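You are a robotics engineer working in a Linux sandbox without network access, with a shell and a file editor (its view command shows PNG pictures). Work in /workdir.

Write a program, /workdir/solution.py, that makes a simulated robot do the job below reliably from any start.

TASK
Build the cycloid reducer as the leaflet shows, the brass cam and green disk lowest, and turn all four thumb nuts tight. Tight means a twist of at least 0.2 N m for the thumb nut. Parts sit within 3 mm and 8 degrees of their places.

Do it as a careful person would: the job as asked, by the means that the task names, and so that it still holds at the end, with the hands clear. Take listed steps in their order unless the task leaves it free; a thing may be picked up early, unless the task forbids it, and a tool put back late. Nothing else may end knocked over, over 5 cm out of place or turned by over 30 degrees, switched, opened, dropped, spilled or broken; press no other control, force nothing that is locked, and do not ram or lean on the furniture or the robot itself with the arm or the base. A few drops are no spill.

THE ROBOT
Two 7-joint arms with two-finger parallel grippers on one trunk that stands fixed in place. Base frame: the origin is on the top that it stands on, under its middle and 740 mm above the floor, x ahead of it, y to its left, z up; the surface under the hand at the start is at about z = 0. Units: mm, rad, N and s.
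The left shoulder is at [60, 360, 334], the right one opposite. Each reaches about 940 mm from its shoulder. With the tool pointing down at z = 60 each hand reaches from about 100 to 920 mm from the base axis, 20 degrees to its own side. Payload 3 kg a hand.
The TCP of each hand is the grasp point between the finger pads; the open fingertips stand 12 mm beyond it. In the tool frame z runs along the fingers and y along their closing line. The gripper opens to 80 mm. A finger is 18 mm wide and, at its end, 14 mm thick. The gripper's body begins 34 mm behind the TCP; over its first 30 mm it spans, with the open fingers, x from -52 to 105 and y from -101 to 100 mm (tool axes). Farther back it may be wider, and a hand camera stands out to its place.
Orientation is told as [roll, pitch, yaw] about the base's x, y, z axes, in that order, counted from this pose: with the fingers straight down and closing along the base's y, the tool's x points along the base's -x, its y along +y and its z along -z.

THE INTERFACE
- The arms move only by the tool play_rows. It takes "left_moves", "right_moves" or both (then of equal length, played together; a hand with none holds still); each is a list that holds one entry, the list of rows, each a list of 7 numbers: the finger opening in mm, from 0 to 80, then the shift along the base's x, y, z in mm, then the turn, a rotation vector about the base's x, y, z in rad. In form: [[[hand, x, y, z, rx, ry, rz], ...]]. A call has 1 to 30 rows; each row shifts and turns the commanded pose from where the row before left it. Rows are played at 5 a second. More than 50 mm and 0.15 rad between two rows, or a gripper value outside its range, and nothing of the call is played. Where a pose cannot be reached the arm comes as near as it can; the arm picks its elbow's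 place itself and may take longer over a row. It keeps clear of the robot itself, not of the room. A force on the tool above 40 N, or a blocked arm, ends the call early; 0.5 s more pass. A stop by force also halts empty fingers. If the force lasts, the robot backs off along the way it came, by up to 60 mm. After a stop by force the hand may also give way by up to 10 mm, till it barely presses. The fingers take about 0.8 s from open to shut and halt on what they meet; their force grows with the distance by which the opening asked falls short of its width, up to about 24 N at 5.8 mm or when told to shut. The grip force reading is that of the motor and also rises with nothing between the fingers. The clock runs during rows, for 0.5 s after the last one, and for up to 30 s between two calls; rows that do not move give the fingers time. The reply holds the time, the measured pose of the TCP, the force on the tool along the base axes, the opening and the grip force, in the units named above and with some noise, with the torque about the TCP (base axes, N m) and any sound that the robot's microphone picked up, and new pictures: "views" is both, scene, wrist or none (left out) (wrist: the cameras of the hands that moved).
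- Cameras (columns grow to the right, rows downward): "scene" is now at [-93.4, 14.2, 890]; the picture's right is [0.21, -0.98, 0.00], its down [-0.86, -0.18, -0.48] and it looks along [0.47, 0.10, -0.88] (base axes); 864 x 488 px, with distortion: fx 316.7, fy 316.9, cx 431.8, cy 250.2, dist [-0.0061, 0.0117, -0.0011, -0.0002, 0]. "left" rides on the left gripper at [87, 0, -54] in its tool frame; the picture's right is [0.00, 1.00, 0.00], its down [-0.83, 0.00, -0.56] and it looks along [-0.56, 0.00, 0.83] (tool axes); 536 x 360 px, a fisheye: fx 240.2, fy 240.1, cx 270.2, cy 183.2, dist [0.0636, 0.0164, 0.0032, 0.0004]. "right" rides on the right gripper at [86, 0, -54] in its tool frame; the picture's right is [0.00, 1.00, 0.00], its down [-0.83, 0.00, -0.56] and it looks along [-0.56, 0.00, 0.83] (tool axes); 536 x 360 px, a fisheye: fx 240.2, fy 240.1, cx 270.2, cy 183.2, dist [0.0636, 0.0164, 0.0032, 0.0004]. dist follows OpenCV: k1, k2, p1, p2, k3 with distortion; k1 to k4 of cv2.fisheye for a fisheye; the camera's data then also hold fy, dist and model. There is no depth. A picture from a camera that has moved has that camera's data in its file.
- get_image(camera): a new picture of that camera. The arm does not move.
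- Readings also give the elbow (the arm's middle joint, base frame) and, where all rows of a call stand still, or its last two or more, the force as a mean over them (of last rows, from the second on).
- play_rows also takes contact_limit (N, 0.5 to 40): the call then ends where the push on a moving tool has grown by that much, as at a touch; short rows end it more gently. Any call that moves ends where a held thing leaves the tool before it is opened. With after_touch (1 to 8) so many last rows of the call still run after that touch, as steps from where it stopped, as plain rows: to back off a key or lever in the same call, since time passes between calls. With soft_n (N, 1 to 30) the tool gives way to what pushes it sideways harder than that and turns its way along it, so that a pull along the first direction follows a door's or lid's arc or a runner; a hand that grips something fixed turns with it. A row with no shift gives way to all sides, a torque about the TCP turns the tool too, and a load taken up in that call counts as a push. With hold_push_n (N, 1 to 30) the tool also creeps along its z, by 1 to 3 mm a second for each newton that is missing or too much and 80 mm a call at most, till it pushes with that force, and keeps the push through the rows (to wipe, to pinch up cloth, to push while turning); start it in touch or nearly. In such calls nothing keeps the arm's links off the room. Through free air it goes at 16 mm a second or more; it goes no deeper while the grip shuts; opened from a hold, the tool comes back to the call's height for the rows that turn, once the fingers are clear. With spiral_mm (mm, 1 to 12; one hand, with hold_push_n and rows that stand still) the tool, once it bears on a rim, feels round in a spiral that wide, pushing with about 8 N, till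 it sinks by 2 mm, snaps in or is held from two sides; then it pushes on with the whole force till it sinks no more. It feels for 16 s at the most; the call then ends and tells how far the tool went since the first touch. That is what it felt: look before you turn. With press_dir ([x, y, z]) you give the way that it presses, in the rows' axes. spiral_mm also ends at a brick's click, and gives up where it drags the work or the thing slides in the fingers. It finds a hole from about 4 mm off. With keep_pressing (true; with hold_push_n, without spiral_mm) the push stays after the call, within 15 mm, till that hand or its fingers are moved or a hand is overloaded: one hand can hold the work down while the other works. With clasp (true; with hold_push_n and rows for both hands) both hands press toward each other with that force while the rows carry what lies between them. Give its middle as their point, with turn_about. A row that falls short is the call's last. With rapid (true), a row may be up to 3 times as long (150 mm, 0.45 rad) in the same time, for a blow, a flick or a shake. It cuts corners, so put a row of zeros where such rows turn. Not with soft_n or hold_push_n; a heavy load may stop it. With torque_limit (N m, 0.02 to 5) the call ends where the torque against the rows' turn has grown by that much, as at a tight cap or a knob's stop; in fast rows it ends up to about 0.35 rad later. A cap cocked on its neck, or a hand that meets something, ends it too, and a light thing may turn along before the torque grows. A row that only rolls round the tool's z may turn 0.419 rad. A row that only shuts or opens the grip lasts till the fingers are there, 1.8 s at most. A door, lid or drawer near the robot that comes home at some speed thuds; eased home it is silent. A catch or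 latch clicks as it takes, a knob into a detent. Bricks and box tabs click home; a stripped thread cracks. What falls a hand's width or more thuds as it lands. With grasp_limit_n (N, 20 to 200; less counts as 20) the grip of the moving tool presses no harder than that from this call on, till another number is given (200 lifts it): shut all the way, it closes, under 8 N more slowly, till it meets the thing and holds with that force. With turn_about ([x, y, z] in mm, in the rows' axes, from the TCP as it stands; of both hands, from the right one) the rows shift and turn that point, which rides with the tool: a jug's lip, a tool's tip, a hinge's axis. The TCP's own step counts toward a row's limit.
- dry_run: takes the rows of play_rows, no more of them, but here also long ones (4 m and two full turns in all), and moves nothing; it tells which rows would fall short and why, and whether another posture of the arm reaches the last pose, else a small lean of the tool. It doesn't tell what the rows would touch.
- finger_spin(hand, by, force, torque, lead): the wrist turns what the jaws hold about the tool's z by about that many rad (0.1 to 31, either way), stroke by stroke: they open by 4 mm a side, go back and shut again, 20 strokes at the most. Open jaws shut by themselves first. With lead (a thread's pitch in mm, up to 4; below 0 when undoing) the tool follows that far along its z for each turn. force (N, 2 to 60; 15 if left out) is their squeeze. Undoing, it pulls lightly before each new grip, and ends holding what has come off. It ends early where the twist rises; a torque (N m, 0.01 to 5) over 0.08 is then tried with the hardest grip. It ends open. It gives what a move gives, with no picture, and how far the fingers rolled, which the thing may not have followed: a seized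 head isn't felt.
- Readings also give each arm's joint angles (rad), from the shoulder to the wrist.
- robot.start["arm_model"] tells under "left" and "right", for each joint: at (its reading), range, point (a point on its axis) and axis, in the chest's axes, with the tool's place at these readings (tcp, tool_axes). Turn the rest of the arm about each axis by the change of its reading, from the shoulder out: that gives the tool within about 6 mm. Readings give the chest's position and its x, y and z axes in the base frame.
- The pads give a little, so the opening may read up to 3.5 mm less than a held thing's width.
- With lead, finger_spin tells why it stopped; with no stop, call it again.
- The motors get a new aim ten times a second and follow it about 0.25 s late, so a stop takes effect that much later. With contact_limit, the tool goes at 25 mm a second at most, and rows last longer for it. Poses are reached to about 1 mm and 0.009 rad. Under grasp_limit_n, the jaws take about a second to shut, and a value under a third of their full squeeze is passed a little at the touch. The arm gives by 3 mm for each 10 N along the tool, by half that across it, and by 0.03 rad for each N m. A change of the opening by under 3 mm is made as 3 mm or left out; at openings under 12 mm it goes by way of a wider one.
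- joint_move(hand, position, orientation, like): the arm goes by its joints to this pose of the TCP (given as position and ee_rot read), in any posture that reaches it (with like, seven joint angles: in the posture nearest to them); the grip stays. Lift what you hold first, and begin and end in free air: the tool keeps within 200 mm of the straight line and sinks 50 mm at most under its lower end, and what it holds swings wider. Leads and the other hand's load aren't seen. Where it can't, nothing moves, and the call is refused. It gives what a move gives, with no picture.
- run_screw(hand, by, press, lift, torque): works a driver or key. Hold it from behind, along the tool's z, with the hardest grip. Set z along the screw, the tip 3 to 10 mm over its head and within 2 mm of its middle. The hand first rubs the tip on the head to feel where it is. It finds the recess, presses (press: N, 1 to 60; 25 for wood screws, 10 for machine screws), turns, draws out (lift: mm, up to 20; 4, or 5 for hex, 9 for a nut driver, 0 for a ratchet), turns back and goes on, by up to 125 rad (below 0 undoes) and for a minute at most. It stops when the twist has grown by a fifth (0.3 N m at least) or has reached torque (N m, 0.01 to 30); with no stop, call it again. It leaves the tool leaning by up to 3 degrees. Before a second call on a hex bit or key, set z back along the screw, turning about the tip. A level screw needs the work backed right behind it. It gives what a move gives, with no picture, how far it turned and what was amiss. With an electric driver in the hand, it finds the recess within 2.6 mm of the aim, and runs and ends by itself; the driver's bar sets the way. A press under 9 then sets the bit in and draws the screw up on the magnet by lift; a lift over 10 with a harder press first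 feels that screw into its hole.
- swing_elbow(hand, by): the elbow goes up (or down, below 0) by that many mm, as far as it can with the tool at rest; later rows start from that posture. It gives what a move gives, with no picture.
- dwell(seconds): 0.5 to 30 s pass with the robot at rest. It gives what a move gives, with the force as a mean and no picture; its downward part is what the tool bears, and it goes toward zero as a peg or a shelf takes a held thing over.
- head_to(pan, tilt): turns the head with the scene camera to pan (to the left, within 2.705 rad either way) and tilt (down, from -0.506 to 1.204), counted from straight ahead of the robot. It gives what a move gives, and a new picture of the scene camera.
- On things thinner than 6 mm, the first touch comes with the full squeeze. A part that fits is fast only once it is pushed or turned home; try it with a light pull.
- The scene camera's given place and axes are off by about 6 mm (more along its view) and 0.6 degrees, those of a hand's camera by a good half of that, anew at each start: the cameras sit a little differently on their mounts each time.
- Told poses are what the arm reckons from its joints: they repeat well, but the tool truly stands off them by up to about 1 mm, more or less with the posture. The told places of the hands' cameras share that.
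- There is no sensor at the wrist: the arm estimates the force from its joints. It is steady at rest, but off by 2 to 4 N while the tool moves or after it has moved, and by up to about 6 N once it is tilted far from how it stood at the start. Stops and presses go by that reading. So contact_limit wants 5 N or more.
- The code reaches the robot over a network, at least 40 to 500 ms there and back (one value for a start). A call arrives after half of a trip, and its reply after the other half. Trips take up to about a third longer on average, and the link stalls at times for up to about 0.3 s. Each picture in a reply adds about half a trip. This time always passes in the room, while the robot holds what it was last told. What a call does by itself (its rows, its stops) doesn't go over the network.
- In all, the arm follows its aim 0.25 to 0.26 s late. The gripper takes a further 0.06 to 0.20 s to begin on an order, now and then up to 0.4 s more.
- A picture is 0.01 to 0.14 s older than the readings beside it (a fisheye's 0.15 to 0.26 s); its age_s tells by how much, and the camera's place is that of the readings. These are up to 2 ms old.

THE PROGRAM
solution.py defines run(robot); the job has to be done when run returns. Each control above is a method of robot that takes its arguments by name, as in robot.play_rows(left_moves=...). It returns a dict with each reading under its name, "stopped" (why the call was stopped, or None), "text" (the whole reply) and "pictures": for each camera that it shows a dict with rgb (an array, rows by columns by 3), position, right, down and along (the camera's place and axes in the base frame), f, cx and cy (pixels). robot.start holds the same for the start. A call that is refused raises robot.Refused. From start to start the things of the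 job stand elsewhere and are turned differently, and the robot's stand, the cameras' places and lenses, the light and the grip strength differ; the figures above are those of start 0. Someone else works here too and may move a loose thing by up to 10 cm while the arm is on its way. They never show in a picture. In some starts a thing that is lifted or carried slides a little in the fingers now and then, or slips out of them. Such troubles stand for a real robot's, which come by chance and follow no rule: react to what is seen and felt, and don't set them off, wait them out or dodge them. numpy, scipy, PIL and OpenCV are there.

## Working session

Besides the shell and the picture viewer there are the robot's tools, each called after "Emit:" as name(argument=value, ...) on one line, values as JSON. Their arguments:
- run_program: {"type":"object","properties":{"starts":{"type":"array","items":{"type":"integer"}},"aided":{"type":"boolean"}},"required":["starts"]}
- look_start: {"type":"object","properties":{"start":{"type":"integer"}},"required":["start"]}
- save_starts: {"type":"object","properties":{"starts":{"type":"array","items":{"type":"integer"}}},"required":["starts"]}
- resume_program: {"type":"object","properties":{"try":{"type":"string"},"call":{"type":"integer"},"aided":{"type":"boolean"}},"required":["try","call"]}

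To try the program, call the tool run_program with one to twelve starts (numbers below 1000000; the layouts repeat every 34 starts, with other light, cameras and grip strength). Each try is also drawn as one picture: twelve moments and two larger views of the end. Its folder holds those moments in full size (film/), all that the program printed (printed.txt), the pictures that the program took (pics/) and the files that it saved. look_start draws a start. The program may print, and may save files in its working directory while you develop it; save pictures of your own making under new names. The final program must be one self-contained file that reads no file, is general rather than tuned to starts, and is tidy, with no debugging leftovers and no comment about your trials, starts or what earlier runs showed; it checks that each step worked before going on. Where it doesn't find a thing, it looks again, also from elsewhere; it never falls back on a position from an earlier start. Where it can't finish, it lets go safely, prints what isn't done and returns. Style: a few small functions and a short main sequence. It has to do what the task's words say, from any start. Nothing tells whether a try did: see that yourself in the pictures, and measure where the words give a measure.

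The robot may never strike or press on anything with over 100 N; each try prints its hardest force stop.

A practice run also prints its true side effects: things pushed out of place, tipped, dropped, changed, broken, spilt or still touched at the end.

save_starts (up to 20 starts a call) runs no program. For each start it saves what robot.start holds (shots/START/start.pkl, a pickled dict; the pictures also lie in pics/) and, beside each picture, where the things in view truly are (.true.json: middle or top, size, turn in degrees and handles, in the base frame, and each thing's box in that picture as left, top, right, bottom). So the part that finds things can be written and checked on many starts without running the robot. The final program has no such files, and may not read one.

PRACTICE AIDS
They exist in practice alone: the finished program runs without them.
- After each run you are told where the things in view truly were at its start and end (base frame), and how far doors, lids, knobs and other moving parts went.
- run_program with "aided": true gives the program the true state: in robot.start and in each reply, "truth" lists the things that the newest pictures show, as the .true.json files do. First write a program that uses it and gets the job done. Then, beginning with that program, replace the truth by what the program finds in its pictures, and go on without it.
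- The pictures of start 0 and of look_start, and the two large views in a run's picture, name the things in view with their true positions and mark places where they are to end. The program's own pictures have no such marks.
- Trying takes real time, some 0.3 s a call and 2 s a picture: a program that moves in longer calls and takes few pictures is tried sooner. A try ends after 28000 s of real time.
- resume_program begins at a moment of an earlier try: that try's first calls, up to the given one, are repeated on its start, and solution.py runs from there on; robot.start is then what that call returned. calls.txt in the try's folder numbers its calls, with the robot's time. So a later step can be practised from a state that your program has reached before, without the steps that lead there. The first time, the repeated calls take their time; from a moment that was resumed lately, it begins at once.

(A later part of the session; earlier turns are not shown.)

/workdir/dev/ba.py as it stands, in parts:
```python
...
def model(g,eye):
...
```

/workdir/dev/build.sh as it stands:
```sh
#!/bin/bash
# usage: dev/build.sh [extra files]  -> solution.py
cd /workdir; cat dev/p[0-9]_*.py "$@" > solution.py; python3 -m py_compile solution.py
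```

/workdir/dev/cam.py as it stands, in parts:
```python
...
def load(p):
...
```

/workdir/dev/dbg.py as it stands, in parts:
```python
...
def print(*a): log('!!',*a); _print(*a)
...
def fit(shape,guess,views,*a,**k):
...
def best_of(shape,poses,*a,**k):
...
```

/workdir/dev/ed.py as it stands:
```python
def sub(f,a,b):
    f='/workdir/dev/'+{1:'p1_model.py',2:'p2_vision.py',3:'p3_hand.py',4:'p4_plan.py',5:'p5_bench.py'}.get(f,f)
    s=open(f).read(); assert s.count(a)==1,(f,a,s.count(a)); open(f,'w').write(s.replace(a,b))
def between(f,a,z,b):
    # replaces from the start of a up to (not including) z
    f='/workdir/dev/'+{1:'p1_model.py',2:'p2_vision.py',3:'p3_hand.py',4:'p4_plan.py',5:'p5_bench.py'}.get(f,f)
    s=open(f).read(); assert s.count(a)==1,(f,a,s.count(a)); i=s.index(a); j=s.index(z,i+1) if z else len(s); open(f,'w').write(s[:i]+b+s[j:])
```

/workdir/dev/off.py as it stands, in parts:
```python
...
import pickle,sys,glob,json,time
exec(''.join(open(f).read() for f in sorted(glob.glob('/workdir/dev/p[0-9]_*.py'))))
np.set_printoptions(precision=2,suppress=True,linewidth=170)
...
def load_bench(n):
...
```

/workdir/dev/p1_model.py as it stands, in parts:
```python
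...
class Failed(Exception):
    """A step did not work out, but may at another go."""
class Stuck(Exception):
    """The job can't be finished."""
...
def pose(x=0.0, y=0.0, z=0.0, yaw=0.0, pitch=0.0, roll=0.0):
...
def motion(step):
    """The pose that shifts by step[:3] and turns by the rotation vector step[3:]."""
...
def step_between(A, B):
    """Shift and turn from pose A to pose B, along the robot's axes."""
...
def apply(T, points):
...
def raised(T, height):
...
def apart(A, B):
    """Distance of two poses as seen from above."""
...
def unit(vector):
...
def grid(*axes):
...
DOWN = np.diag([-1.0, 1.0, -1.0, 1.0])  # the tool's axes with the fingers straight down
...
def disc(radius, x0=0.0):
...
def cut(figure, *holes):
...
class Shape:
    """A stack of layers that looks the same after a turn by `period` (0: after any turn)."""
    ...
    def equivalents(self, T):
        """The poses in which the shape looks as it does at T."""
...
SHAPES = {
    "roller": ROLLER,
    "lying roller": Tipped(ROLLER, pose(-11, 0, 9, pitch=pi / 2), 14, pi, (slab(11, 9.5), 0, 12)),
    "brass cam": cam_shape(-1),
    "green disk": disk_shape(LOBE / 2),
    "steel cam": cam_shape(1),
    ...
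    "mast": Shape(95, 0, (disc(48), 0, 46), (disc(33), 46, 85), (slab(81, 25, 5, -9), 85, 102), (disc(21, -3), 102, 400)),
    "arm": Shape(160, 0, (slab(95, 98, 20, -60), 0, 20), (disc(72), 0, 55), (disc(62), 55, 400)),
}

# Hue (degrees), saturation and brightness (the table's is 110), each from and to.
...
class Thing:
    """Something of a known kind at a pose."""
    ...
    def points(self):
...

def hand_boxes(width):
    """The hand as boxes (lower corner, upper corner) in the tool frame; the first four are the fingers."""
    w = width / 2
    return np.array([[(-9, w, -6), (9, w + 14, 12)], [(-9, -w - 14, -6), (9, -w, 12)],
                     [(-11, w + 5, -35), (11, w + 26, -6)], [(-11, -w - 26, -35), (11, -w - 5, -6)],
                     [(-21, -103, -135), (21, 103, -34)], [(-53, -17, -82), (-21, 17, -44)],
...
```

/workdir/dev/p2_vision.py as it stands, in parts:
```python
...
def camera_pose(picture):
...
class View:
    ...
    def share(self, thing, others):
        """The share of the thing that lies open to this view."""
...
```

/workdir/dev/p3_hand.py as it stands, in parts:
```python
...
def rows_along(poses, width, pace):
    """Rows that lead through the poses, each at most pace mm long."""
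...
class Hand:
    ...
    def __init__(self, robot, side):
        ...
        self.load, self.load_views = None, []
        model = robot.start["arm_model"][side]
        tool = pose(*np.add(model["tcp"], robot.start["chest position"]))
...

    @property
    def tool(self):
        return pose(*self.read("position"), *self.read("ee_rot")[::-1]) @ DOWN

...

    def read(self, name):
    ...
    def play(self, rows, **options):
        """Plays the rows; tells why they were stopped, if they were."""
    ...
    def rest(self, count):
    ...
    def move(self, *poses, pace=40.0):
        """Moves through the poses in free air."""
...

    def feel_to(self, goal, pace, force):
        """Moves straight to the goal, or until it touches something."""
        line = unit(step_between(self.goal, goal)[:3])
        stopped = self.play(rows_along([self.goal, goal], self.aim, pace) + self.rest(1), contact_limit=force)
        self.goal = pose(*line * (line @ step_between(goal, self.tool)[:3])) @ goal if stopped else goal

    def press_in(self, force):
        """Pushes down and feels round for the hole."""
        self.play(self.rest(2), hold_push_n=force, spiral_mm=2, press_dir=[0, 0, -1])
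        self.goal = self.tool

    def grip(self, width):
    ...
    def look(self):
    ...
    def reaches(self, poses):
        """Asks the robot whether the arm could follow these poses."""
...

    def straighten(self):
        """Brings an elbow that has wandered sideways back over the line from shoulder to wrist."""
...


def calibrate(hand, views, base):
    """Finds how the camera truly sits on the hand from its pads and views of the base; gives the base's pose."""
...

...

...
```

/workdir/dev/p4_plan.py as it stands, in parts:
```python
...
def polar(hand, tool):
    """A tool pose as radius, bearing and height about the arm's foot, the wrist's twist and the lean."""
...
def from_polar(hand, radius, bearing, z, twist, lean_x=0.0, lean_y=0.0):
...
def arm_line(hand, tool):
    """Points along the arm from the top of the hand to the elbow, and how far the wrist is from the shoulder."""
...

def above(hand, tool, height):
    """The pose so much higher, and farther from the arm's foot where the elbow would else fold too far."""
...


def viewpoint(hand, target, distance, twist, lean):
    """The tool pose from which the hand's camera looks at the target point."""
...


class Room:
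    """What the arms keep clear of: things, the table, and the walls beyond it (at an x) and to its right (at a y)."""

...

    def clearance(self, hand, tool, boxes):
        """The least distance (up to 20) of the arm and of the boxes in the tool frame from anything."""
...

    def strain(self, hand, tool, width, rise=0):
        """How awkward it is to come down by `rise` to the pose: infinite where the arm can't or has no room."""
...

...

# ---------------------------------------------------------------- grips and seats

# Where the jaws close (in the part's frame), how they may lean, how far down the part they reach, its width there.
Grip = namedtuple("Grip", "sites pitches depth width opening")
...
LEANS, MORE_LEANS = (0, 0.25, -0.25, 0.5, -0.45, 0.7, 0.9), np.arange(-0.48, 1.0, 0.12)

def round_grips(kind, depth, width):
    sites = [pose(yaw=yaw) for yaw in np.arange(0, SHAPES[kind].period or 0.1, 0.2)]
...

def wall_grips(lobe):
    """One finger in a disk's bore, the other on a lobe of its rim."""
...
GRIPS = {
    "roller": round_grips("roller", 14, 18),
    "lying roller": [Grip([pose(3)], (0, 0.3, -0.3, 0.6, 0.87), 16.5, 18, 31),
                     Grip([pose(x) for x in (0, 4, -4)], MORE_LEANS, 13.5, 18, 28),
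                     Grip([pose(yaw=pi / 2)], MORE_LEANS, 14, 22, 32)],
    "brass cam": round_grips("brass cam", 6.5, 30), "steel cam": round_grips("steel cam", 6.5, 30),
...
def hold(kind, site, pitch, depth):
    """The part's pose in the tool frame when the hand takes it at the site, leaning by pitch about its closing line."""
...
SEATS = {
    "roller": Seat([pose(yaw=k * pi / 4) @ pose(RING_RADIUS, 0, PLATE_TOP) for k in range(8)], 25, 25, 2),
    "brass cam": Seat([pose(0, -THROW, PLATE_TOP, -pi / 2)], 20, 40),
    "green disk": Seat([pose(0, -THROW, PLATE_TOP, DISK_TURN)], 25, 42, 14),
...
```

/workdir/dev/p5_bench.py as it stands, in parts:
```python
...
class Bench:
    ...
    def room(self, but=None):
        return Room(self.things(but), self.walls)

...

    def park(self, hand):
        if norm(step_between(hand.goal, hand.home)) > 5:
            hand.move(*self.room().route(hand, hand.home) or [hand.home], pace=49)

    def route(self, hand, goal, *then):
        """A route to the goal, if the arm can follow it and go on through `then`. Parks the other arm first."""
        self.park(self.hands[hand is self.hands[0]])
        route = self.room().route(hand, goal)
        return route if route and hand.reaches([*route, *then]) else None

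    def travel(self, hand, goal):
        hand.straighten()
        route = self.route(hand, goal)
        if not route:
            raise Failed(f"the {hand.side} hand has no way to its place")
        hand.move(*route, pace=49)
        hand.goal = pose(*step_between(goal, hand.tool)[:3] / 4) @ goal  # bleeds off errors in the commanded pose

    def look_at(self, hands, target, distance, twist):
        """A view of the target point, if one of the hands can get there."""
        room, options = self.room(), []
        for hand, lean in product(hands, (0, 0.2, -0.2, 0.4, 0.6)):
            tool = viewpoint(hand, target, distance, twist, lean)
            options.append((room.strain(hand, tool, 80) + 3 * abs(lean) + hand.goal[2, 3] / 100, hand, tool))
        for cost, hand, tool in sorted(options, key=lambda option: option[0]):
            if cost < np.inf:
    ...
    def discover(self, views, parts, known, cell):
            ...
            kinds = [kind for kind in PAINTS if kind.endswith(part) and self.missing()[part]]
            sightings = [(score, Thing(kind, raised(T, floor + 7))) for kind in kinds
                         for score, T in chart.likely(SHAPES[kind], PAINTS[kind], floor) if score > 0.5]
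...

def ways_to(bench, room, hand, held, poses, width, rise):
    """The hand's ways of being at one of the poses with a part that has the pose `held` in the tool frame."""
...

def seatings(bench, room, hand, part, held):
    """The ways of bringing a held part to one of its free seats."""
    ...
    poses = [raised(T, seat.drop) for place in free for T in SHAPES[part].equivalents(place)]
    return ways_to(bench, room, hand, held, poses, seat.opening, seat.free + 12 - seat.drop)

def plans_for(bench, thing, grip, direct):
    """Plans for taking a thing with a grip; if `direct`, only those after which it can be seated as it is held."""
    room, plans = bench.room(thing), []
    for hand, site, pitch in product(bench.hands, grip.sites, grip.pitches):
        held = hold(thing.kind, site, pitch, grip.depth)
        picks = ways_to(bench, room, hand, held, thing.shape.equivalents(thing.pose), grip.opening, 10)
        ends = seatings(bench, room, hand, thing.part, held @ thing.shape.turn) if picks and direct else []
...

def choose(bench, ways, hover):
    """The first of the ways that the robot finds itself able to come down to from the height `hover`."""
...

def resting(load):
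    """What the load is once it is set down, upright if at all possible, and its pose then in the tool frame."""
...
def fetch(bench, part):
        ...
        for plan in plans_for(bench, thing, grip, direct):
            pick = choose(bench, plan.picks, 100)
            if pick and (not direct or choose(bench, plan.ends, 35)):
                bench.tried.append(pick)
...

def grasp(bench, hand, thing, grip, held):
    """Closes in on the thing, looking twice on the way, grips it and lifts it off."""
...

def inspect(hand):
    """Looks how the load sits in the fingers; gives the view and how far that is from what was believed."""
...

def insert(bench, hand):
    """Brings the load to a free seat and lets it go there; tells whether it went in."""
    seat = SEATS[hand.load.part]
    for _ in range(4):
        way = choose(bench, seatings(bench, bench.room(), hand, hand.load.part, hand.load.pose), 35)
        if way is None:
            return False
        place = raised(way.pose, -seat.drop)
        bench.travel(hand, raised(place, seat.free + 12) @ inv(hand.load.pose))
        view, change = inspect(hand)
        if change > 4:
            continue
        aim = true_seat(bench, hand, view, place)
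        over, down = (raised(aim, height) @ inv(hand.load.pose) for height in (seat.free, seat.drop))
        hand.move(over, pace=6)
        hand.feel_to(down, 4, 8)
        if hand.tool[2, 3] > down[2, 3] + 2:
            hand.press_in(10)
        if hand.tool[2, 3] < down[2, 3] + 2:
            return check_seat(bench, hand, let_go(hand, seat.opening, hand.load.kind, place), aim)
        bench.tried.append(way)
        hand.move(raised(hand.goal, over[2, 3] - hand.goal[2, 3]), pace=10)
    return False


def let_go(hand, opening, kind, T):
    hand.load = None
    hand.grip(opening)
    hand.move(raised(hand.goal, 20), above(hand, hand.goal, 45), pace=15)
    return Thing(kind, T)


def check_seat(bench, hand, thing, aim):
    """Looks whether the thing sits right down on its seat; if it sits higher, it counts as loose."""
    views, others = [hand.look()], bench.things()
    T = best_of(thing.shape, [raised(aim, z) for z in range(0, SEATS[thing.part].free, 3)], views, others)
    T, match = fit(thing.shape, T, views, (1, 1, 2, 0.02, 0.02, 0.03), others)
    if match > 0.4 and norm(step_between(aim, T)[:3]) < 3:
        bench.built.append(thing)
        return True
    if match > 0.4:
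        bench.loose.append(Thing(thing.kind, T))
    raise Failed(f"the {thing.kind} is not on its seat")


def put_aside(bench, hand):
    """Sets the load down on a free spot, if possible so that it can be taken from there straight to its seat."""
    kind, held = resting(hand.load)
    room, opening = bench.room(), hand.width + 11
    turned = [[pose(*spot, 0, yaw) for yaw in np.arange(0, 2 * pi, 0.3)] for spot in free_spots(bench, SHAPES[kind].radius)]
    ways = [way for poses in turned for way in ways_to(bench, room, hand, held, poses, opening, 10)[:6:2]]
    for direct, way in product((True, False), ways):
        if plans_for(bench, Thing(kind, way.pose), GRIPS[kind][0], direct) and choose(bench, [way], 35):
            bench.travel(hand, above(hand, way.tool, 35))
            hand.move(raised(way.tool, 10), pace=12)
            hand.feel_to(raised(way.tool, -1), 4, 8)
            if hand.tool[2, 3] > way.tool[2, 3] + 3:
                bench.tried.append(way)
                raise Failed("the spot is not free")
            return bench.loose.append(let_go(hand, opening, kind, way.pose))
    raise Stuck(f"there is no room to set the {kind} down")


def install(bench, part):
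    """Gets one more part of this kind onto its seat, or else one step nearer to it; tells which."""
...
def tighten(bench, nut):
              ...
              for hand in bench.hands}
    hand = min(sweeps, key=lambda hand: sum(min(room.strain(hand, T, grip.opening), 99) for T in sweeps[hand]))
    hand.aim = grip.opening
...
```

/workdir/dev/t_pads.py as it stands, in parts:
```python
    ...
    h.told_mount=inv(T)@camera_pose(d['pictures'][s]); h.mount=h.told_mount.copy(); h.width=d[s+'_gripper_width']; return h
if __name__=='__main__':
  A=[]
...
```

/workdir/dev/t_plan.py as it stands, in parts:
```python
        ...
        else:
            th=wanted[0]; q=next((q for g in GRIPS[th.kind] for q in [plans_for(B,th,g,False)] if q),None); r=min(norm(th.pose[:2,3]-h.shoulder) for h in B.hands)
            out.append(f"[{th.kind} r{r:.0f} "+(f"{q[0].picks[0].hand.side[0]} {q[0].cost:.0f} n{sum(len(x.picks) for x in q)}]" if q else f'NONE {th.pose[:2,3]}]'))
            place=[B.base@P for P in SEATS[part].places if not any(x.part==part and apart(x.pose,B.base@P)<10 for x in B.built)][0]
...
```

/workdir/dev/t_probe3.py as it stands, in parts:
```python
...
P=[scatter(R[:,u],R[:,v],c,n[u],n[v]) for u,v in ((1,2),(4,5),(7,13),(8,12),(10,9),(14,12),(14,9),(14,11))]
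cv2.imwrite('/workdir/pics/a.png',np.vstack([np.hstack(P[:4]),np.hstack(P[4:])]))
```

```bash
cd /workdir/dev; cat > /tmp/e1.py <<'E'
import sys; sys.path.insert(0,'/workdir/dev')
from ed import *
# ---- model
sub(1,'''def hand_boxes(width):
    """The hand as boxes (lower corner, upper corner) in the tool frame; the first four are the fingers."""
    w = width / 2
    return np.array([[(-9, w, -6), (9, w + 14, 12)], [(-9, -w - 14, -6), (9, -w, 12)],
                     [(-11, w + 5, -35), (11, w + 26, -6)], [(-11, -w - 26, -35), (11, -w - 5, -6)],''',
'''def hand_boxes(width, shut_to=80):
    """The hand as boxes (lower corner, upper corner) in the tool frame; the first four are the fingers."""
    w, v = width / 2, min(width, shut_to) / 2
    return np.array([[(-9, v, -6), (9, w + 14, 12)], [(-9, -w - 14, -6), (9, -v, 12)],
                     [(-11, v + 5, -35), (11, w + 26, -6)], [(-11, -w - 26, -35), (11, -v - 5, -6)],''')
sub(1,'''(disc(72), 0, 55), (disc(62), 55, 400)),
''','''(disc(72), 0, 55), (disc(62), 55, 400)),
    "leeway": Shape(92, 0, (cut(disc(90), disc(70)), 0, 400)),  # the robot lets no hand come nearer to an arm's foot
''')
# ---- hand
between(3,'''        model = robot.start["arm_model"][side]''','''    @property
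    def tool''','''        self.model = robot.start["arm_model"][side]
        self.model_tool = pose(*np.add(self.model["tcp"], robot.start["chest position"]))
        self.model_tool[:3, :3] = np.transpose(self.model["tool_axes"])
        self.told_mount = inv(self.model_tool) @ camera_pose(robot.start["pictures"][side])
        self.mount, self.goal = self.told_mount.copy(), self.tool
        self.axis_points = np.add(self.model["point"], robot.start["chest position"])
        self.shoulder = self.axis_points[0, :2]
        self.easy_twist = -np.mean(self.model["range"][6]) * round(np.dot(self.model["axis"][6], self.model_tool[:3, 2]))
        self.home = pose(500, self.shoulder[1], 560) @ DOWN

''')
between(3,'''    def feel_to''','''    def press_in''','''    def feel_to(self, goal, pace, force):
        """Moves straight to the goal, or until it touches something; tells whether it got there."""
        line = unit(step_between(self.goal, goal)[:3])
        stopped = self.play(rows_along([self.goal, goal], self.aim, pace) + self.rest(1), contact_limit=force)
        error = step_between(goal, self.tool)[:3]
        self.goal = self.tool if norm(np.cross(error, line)) > 3 else pose(*line * (line @ error) * bool(stopped)) @ goal
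        return norm(error) < 2.5

''')
between(3,'''    def straighten''','''def calibrate''','''    def tool_at(self, joints):
        T = np.eye(4)
        for angle, point, axis in zip(joints - self.model["at"], self.axis_points, self.model["axis"]):
            T = T @ motion(np.r_[point, np.multiply(angle, axis)]) @ pose(*-point)
        return T @ self.model_tool

    def straighten(self):
        """Brings an elbow that has wandered sideways back over the line from shoulder to wrist."""
        joints, tool = np.array(self.read("joint angles")), self.tool
        if abs(joints[2]) > 0.25:
            upright = least_squares(lambda q: np.r_[step_between(self.tool_at(q), tool) / (300, 300, 300, 1, 1, 1), q[2]], joints).x
            with suppress(self.robot.Refused):
                self.reading = self.robot.joint_move(hand=self.side, position=list(self.read("position")),
                                                     orientation=list(self.read("ee_rot")), like=upright.tolist())
                self.goal = self.tool


''')
# ---- plan
between(4,'def above','def viewpoint','''def above(hand, tool, height, back=0):
    """The pose so much higher and back along the tool; also farther out where the elbow would else fold too far."""
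    tool, outward = raised(tool, height) @ pose(z=-back), pose(*2 * unit(tool[:2, 3] - hand.shoulder))
    while arm_line(hand, tool)[1] < 250:
        tool = outward @ tool
    return tool


''')
between(4,'    def strain','# ---------------------------------------------------------------- grips','''    def strain(self, hand, tool, boxes, rise=0):
        """How awkward it is to come in along the tool and then down by `rise` to the pose; infinite if impossible."""
        stretches = [arm_line(hand, raised(tool, height))[1] for height in (0, rise)]
        if min(stretches) < 243 or max(stretches) > 705 or (twist := abs(polar(hand, tool)[3])) > 2.6:
            return np.inf
        room = self.clearance(hand, tool, boxes)
        for back in (0, NEAR, 55, FAR) if rise else ():
            room = room if room < 1 else min(room, self.clearance(hand, above(hand, tool, rise, back), boxes))
        if room < 1:
            return np.inf
        sight = np.linspace(apply(above(hand, tool, rise, NEAR), hand.mount[:3, 3]), tool[:3, 3], 40)[:28]
        blind = self.tall.query(sight, distance_upper_bound=9)[0].min() < 5
        return max(0, 7 - room) + max(0, 300 - min(stretches), max(stretches) - 620) / 20 + twist / 2 + 5 * blind

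    def is_free(self, hand, tool):
        """Tells whether the hand and its load have plenty of room at this pose."""
        boxes = hand_boxes(max(hand.aim, hand.width))
        if hand.load:
            boxes = np.vstack([boxes, [(hand.load.points.min(0), hand.load.points.max(0))]])
        return self.clearance(hand, tool, boxes) > 14

    def route(self, hand, goal):
        """Poses that lead round the arm's foot to the goal, higher up or farther ahead where something is in the way."""
        ways_out = [[T] + [above(hand, T, 0, back) for back in range(15, 121, 15)] for T in (hand.goal, goal)]
        doors = [next((T for T in way if self.is_free(hand, T)), way[0]) for way in ways_out]
        ends = np.array([polar(hand, T) for T in doors])
        count = int(np.max(abs(ends[1] - ends[0]) / (45, 45 / ends[:, 0].max(), 45, 0.13, 0.13, 0.13))) + 2
        for bulge in (0, 60, 120, 200):
            way = [pose(bulge * sin(pi * k / (count - 1))) @ from_polar(hand, *place)
                   for k, place in enumerate(np.linspace(*ends, count))]
            lifts = [next((lift for lift in range(0, 300, 15) if self.is_free(hand, above(hand, T, lift))), None) for T in way]
            if None not in lifts[1:-1]:
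                lifts = maximum_filter([lift or 0 for lift in lifts], 3)
                way = [doors[0], *(above(hand, T, lift) for T, lift in zip(way, lifts)), doors[1], goal]
                return [B for A, B in zip([hand.goal] + way, way) if norm(step_between(A, B)) > 1e-3] or [goal]
        return None


''')
sub(4,'''class Room:''','''NEAR, FAR = 25, 90  # how far back along the tool the hand stops to look on its way to a part


class Room:''')
between(4,'# Where the jaws close','KEYED','''# Where the jaws close (in the part's frame), how they may lean, how far down the part they reach, its width there,
# their opening, and how far off their middle they begin, so that one of them drags the part out of a corner.
Grip = namedtuple("Grip", "sites pitches depth width opening drag", defaults=(0,))
''')
between(4,'def round_grips','def wall_grips','''def dragging(sites, depth, width):
    return [Grip(sites, MORE_LEANS, depth, width, 80, side * (36 - width / 2)) for side in (1, -1)]


def round_grips(kind, depth, width):
    sites = [pose(yaw=yaw) for yaw in np.arange(0, SHAPES[kind].period or 0.1, 0.2)]
    cramped = [pose(yaw=yaw) @ pose(shift) for yaw in (0, 0.1) for shift in (0, 3, -3, 5.5, -5.5)]
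    return [Grip(sites, LEANS, depth, width, width + 13), Grip(cramped, MORE_LEANS, depth, width, width + 8),
            *dragging(cramped[:3] + cramped[5:8], depth, width)]


''')
sub(4,'''                     Grip([pose(yaw=pi / 2)], MORE_LEANS, 14, 22, 32)],''','''                     Grip([pose(yaw=pi / 2)], MORE_LEANS, 14, 22, 32),
                     *dragging([pose(x) for x in (0, 4, -4)], 13.5, 18), *dragging([pose(yaw=pi / 2)], 14, 22)],''')
# ---- bench
sub(5,'''        return Room(self.things(but), self.walls)''','''        return Room(self.things(but) + [Thing("leeway", pose(*hand.shoulder)) for hand in self.hands], self.walls)''')
between(5,'    def park','    def look_at','''    def park(self, hand):
        if norm(step_between(hand.goal, hand.home)) > 5:
            hand.move(*self.way_to(hand, hand.home) or [above(hand, hand.goal, 0, FAR)], pace=49)
            hand.straighten()

    def way_to(self, hand, goal):
        room = self.room()
        if room.is_free(hand, hand.goal):
            hand.straighten()
        return room.route(hand, goal)

    def route(self, hand, goal, *then):
        """A route to the goal, if the arm can follow it and go on through `then`. Parks the other arm first."""
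        self.park(self.hands[hand is self.hands[0]])
        route = self.way_to(hand, goal)
        return route if route and hand.reaches([*route, *then]) else None

    def travel(self, hand, goal):
        route = self.route(hand, goal)
        if not route:
            raise Failed(f"the {hand.side} hand has no way to its place")
        hand.move(*route, pace=49)
        hand.goal = pose(*step_between(goal, hand.tool)[:3] / 4) @ goal  # bleeds off errors in the commanded pose

''')
sub(5,'room.strain(hand, tool, 80) +','room.strain(hand, tool, hand_boxes(80)) +')
sub(5,'raised(T, floor + 7)','raised(T, floor + 8.5)')
between(5,'def ways_to','def seatings','''def ways_to(bench, room, hand, held, poses, boxes, rise):
    """The hand's ways of being at one of the poses with a part that has the pose `held` in the tool frame."""
    ways = [Way(room.strain(hand, T @ inv(held), boxes, rise), hand, T @ inv(held), T) for T in poses]
    ways = [(way, count_alike(way, bench.tried)) for way in ways if way.cost < np.inf]
    return by_cost(way._replace(cost=way.cost + 10 * failures) for way, failures in ways if failures < 2)


''')
sub(5,'poses, seat.opening, seat.free + 12 - seat.drop)','poses, hand_boxes(seat.opening), seat.free + 12 - seat.drop)')
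sub(5,'''    room, plans = bench.room(thing), []
''','''    room, boxes, plans = bench.room(thing), hand_boxes(grip.opening, grip.width), []
''')
sub(5,'''        held = hold(thing.kind, site, pitch, grip.depth)
        picks = ways_to(bench, room, hand, held, thing.shape.equivalents(thing.pose), grip.opening, 10)''','''        held = pose(y=grip.drag) @ hold(thing.kind, site, pitch, grip.depth)
        picks = ways_to(bench, room, hand, held, thing.shape.equivalents(thing.pose), boxes, 10)''')
between(5,'def choose','def resting','''def choose(bench, ways, rise, back=0):
    """The first of the ways that the robot finds itself able to come to from so far above and behind."""
    for way in ways:
        if not count_alike(way, bench.refused):
            if bench.route(way.hand, above(way.hand, way.tool, rise, back), raised(way.tool, rise), way.tool):
                return way
            bench.refused.append(way)
    return None


''')
sub(5,'choose(bench, plan.picks, 100)','choose(bench, plan.picks, 10, FAR)')
sub(5,'choose(bench, plan.ends, 35)','choose(bench, plan.ends, SEATS[part].free + 12 - SEATS[part].drop)')
between(5,'def grasp','def inspect','''def close_in(bench, hand, thing, grip, held):
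    """Brings the open jaws round the thing, looking at it twice on the way; tells whether nothing was in their way."""
    hand.aim = grip.opening
    bench.travel(hand, above(hand, thing.pose @ inv(held), 10, FAR))
    far = hand.look()
    bench.notice([far])
    if thing not in bench.loose or bench.room(thing).clearance(hand, thing.pose @ inv(held), hand_boxes(hand.aim)) < -1:
        raise Failed(f"the {thing.kind} is not quite where it was")
    if not hand.feel_to(above(hand, thing.pose @ inv(held), 10, NEAR), 12, 12):
        return False
    views = [view for view in (hand.look(), far) if view.share(thing, bench.things(thing)) > 0.3]
    if views and not (bench.confirm(thing, views[:1]) and bench.confirm(thing, views)):
        bench.loose.remove(thing)
        raise Failed(f"the {thing.kind} is gone")
    tool = thing.pose @ inv(held)
    hand.move(above(hand, tool, 10, NEAR - 10), pace=12)
    return hand.feel_to(raised(tool, 10), 12, 10) and hand.feel_to(tool, 12, 10)


def grasp(bench, hand, thing, grip, held):
    """Grips the thing and lifts it off."""
    if close_in(bench, hand, thing, grip, held):
        hand.grip(0)
    if not abs(hand.width - grip.width + 0.7) < 2.5:
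        hand.grip(grip.opening)
        hand.move(above(hand, hand.goal, 5, NEAR), pace=12)
        raise Failed(f"the {thing.kind} was missed")
    bench.loose.remove(thing)
    hand.load, hand.load_views = Thing(thing.part, pose(y=-grip.drag) @ inv(hand.tool) @ thing.pose @ thing.shape.turn), []
    hand.move(raised(hand.goal, 10), above(hand, hand.goal, 10, NEAR), pace=12)
    inspect(hand)


''')
between(5,'def insert','def let_go','''def insert(bench, hand):
    """Brings the load to a free seat and lets it go there; tells whether it went in."""
    seat = SEATS[hand.load.part]
    for _ in range(4):
        way = choose(bench, seatings(bench, bench.room(), hand, hand.load.part, hand.load.pose), seat.free + 12 - seat.drop)
        if way is None:
            return False
        bench.tried.append(way)
        place = raised(way.pose, -seat.drop)
        bench.travel(hand, raised(place, seat.free + 12) @ inv(hand.load.pose))
        view, change = inspect(hand)
        if change > 4:
            bench.tried.pop()
            continue
        aim = true_seat(bench, hand, view, place)
        over, down = (raised(aim, height) @ inv(hand.load.pose) for height in (seat.free, seat.drop))
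        hand.move(over, pace=6)
        if not hand.feel_to(down, 4, 8):
            hand.press_in(10)
        if hand.tool[2, 3] < down[2, 3] + 2.5:
            return check_seat(bench, hand, let_go(hand, seat.opening, hand.load.kind, place), aim)
        hand.move(raised(hand.goal, over[2, 3] - hand.goal[2, 3]), pace=10)
    return False


''')
between(5,'def check_seat','def put_aside','''def check_seat(bench, hand, thing, aim):
    """Looks, if need be from several sides, whether the thing sits right down on its seat; if not, it counts as loose."""
    views, others = [hand.look()], bench.things()
    for twists in ((), (1.2,), (-1.2,)):
        views += [view for twist in twists for view in bench.look_at([hand], aim[:3, 3], 160, twist)]
        T = best_of(thing.shape, [raised(aim, z) for z in range(0, SEATS[thing.part].free, 3)], views, others)
        T, match = fit(thing.shape, T, views, (1, 1, 2, 0.02, 0.02, 0.03), others)
        if match > 0.4 and apart(aim, T) < 3 and abs(T[2, 3] - aim[2, 3]) < 3:
            bench.built.append(thing)
            return True
    if match > 0.4:
        bench.loose.append(Thing(thing.kind, T))
    raise Failed(f"the {thing.kind} is not on its seat")


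''')
between(5,'def put_aside','def install','''def put_aside(bench, hand):
    """Sets the load down on a free spot, if possible so that it can be taken from there straight to its seat."""
    kind, held = resting(hand.load)
    room, opening = bench.room(), hand.width + 11
    turned = [[pose(*spot, 0, yaw) for yaw in np.arange(0, 2 * pi, 0.3)] for spot in free_spots(bench, SHAPES[kind].radius)]
    ways = [way for poses in turned for way in ways_to(bench, room, hand, held, poses, hand_boxes(opening), 20)[:6:2]]
    for direct, way in product((True, False), ways):
        if plans_for(bench, Thing(kind, way.pose), GRIPS[kind][0], direct) and choose(bench, [way], 20):
            bench.tried.append(way)
            bench.travel(hand, raised(way.tool, 20))
            hand.feel_to(raised(way.tool, -1), 4, 8)
            if hand.tool[2, 3] > way.tool[2, 3] + 3:
                raise Failed("the spot is not free")
            bench.tried.pop()
            return bench.loose.append(let_go(hand, opening, kind, way.pose))
    raise Stuck(f"there is no room to set the {kind} down")


''')
sub(5,'room.strain(hand, T, grip.opening), 99)','room.strain(hand, T, hand_boxes(grip.opening)), 99)')
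sub(5,'''    hand.move(raised(hand.goal, 20), above(hand, hand.goal, 45), pace=15)
    return Thing''','''    hand.move(raised(hand.goal, 20), above(hand, hand.goal, 20, NEAR), pace=15)
    return Thing''')
E
python3 /tmp/e1.py; python3 - <<'E'
import pickle
s=pickle.load(open('/workdir/shots/0/start.pkl','rb')); print(s['arm_model']['left'].keys(), s['arm_model']['left']['at'], s['arm_model']['left']['range'])
E
cat > t_ik.py <<'E'
from off import *
B=load_bench(1)
for h,q in ((B.hands[1],[1.307, 0.309, -0.333, 1.864, 0.119, 0.991, -1.433]),(B.hands[0],[0.979, -0.648, 0.452, 2.908, -0.08, 0.66, 1.145]),(B.hands[0],[-0.25, -0.579, 0.166, 2.033, 0.091, 1.681, -0.103])):
    q=np.array(q); T=h.tool_at(q); t=time.time()
    r=least_squares(lambda q: np.r_[step_between(h.tool_at(q), T) / (300, 300, 300, 1, 1, 1), q[2]], q)
    print(T[:3,3],r.x,r.cost,time.time()-t,'mid',step_between(T,h.tool_at((q+r.x)/2)))
E
python3 t_ik.py
```

```text
dict_keys(['at', 'range', 'point', 'axis', 'slides', 'tcp', 'tool_axes']) [-0.02618, -0.36826, 0.00122, 2.40821, -0.00035, 1.10026, -0.02513] [[-2.86234, 2.86234], [-1.72788, 1.72788], [-2.86234, 2.86234], [0.10472, 3.03687], [-2.86234, 2.86234], [-0.57596, 3.12414], [-3.64774, 2.07694]]
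[396.02 164.53 261.09] [ 1.    0.29 -0.    1.87 -0.    0.99 -1.36] 1.8590345790387985e-30 0.012926578521728516 mid [-0.15 -0.42 -2.44 -0.    0.   -0.  ]
[162.11  22.56 259.06] [ 1.37 -0.59 -0.    2.89 -0.49  0.73  1.43] 3.89622527749731e-21 0.011626243591308594 mid [-2.12 -0.36  4.17 -0.    0.01 -0.  ]
[420.72 359.82 559.91] [ 0.   -0.57  0.    2.03 -0.    1.68 -0.  ] 2.9322015232235365e-17 0.009489059448242188 mid [-0.9   0.01  1.03 -0.   -0.   -0.  ]
```

```bash
cd /workdir/dev; python3 - <<'E'
s=open('t_plan.py').read()
s=s.replace("q=next((q for g in GRIPS[th.kind] for q in [plans_for(B,th,g,False)] if q),None)","gi,q=next(((i,q) for i,g in enumerate(GRIPS[th.kind]) for q in [plans_for(B,th,g,False)] if q),(0,None))").replace('''f"{q[0].picks[0].hand.side[0]} {q[0].cost:.0f}''','''f"g{gi} {q[0].picks[0].hand.side[0]} {q[0].cost:.0f}''')
open('t_plan.py','w').write(s)
E
export OMP_NUM_THREADS=1; (python3 t_plan.py 10 13 1 > /tmp/p1.txt 2>&1 &) ; python3 t_plan.py 18 25 4 > /tmp/p2.txt 2>&1; sleep 20; cat /tmp/p1.txt /tmp/p2.txt
```

```text
L 10 [lying roller r129 g1 l 4 n4] [yellow disk r175 g1 l 8 n9] 89 s
L 13 [lying roller r113 NONE [ 164.79 -400.88]] 97 s
L 1 braL15/0.4 [green disk r198 g1 l 7 n14] [yellow disk r371 g0 l 2 n9] 91 s
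L 18 rolR12/0.9 [roller r152 NONE [ 141.43 -231.87]] [yellow disk r223 g0 r 1 n9] [bearing r130 NONE [ 174.17 -297.84]] MISSING nut 166 s
L 25 [brass cam r359 g1 r 14 n4] [yellow disk r181 g1 l 8 n8] 112 s
L 4 [roller r272 NONE [294.24 220.67]] yelL11 163 s
```

```bash
cd /workdir/dev; cat > t_map.py <<'E'
from off import *
# top view map of a layout's bench: t_map.py N x0 x1 y0 y1
def draw(B,box,k=3,extra=()):
    x0,x1,y0,y1=box; im=np.full((int((x1-x0)*k),int((y1-y0)*k),3),255,'uint8')
    uv=lambda P:np.c_[(y1-P[:,1])*k,(x1-P[:,0])*k].astype(int)
    for t in B.things()+[Thing('leeway',pose(*h.shoulder)) for h in B.hands]:
        P=t.points; P=P[np.argsort(P[:,2])]
        for u,z in zip(uv(P),P[:,2]): cv2.circle(im,tuple(u),1,(0,0,255) if z>60 else (0,140,0) if z>12 else (200,120,0),-1)
        cv2.putText(im,t.kind,tuple(uv(t.pose[None,:3,3])[0]),0,.4,(0,0,0))
    for T,w in extra:
        for b in hand_boxes(w):
            P=apply(T,grid(*b.T)); cv2.polylines(im,[cv2.convexHull(uv(P).astype('int32'))],True,(160,0,160))
    return im
if __name__=='__main__':
    ims=[]
    for a in sys.argv[1:]:
        n,x,y=map(int,a.split(',')); ims.append(draw(load_bench(n),(x-170,x+170,y-170,y+170),1.3))
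    cv2.imwrite('/workdir/pics/a.png',np.hstack(ims))
E
python3 t_map.py 4,294,220 13,165,-400 18,150,-250 10,188,-361
```

```text
(no output)
```

View /workdir/pics/a.png

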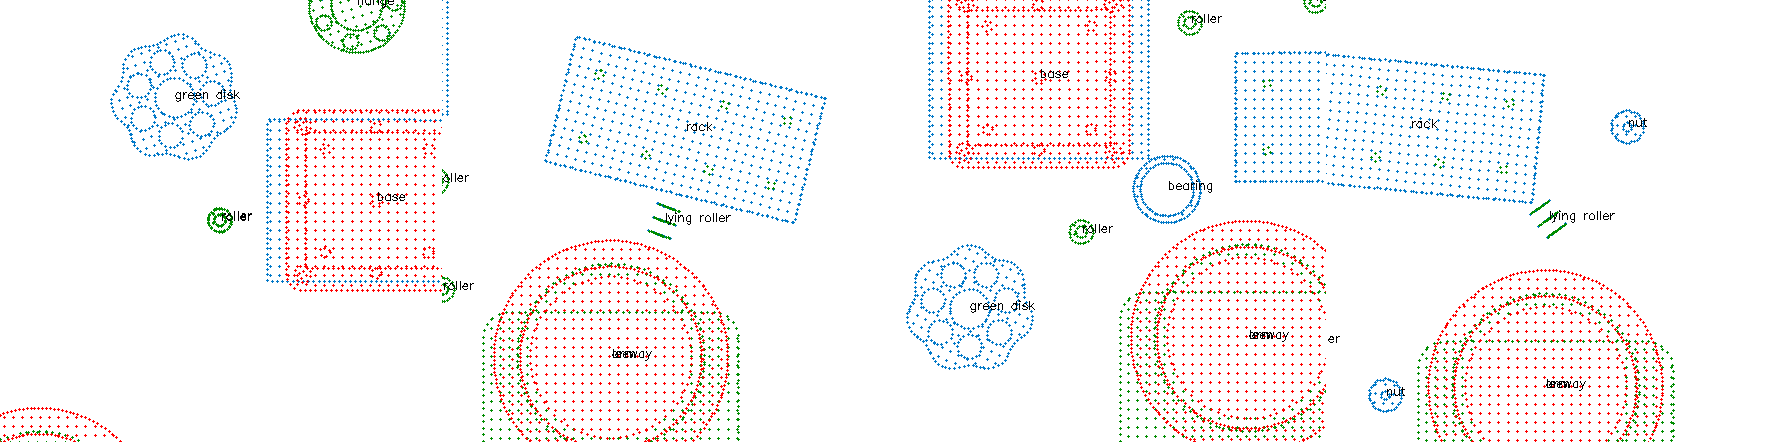

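```bash
cd /workdir/dev; cat > t_exh.py <<'E'
from off import *
rng=np.random.default_rng(0)
for a in sys.argv[1:]:
    n,x,y=map(int,a.split(',')); B=load_bench(n); th=min(B.loose,key=lambda t:norm(t.pose[:2,3]-(x,y)))
    B.loose=[th]; room=B.room(th); near=room.points[norm(room.points[:,:2]-(x,y),axis=1)<330]; room.points=near
    R=th.shape.radius if th.kind!='lying roller' else 12
    offs={'centre':(0,2*R+8),'inner':(37-R,80),'outer':(57+R,80)}
    if th.kind=='bearing': offs.update(wall=(23,16),bore=(47,80),bore_far=(57,80))
    for name,(off,w) in offs.items():
        res=[]
        for k in range(7000):
            hand=B.hands[k%2]; pitch=rng.uniform(-.5,1); roll=0 if k%4<2 else rng.uniform(-.4,.4); s=rng.choice([-1,1]); yaw=rng.uniform(-pi,pi); fx=rng.uniform(-4,4); z=rng.uniform(2.5,max(th.shape.height-6,5))
            turned=pose(pitch=pitch)@pose(roll=roll)@DOWN
            pad=apply(turned,grid([-9,9],[s*(w/2),s*(w/2+14)],[12])); low=pad[pad[:,2].argmin()]
            other=apply(turned,grid([-9,9],[-s*(w/2),-s*(w/2+14)],[12]))
            if other[:,2].min()-low[2]+z<1.5: continue
            T=pose(*th.pose[:2,3],0,yaw)@pose(-low[0]*.5+fx,-(s*off+ (low[1]-s*(w/2+7))*(roll!=0)),z-low[2])@turned
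            c=room.strain(hand,T,hand_boxes(w),10)
            if c<np.inf: res.append((round(c,1),hand.side[0],round(pitch,2),round(roll,2),round(yaw,2),int(s),round(z),T[:3,3].round()))
        res.sort(key=lambda r:r[0]); flat=[r for r in res if r[3]==0]
        print(n,th.kind,name,len(res),len(flat),'|',*(flat[:2]),'|',*[r for r in res if r[3]][:1],flush=True)
E
export OMP_NUM_THREADS=1; (python3 t_exh.py 18,141,-232 13,165,-401 > /tmp/p1.txt 2>&1 &) ; python3 t_exh.py 18,174,-298 > /tmp/p2.txt 2>&1; sleep 3; cat /tmp/p1.txt /tmp/p2.txt | sed 's/np.float64//g;s/array//g'
```

```text
18 roller centre 0 0 | |
18 roller inner 2 2 | ((5.1), 'l', -0.05, 0, 0.36, -1, 7, ([ 135., -204.,   20.])) ((6.6), 'l', 0.05, 0, 0.25, -1, 14, ([ 131., -206.,   27.])) |
18 roller outer 62 45 | ((0.0), 'l', -0.09, 0, -2.3, 1, 6, ([  87., -193.,   19.])) ((0.0), 'l', -0.04, 0, -2.34, 1, 7, ([  93., -187.,   19.])) | ((0.1), 'l', -0.16, -0.07, -2.12, 1, 13, ([  77., -199.,   30.]))
13 lying roller centre 0 0 | |
13 lying roller inner 7 1 | ((7.8), 'r', 0.94, 0, -0.57, -1, 10, ([ 182., -382.,   25.])) | ((6.4), 'r', 0.96, -0.26, -0.74, 1, 8, ([ 154., -428.,   30.]))
13 lying roller outer 25 20 | ((3.7), 'l', -0.45, 0, 2.79, 1, 11, ([ 189., -336.,   26.])) ((4.4), 'l', -0.36, 0, 2.63, 1, 9, ([ 196., -339.,   24.])) | ((3.6), 'l', -0.34, -0.05, 2.71, 1, 4, ([ 197., -333.,   21.]))
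18 bearing centre 0 0 | |
18 bearing inner 0 0 | |
18 bearing outer 4 1 | ((13.8), 'l', 0.34, 0, -1.49, -1, 5, ([ 257., -292.,   20.])) | ((2.8), 'l', -0.06, 0.14, -2.46, -1, 4, ([ 226., -369.,   24.]))
18 bearing wall 0 0 | |
18 bearing bore 0 0 | |
18 bearing bore_far 0 0 | |
```

```bash
cd /workdir/dev; python3 - <<'E'
from ed import *
between(3,'''        self.goal = self.tool if norm(np.cross''','''        return norm(error)''','''        if "row's line" in (stopped or ""):
            self.goal = pose(*line * (line @ error)) @ goal
        else:
            self.goal = self.tool if stopped or norm(error) > 5 else goal
''')
E
cd ..; dev/build.sh dev/dbg.py; free -m | head -2
```

```text
               total        used        free      shared  buff/cache   available
Mem:            3984         367        3532          13         310        3616
```

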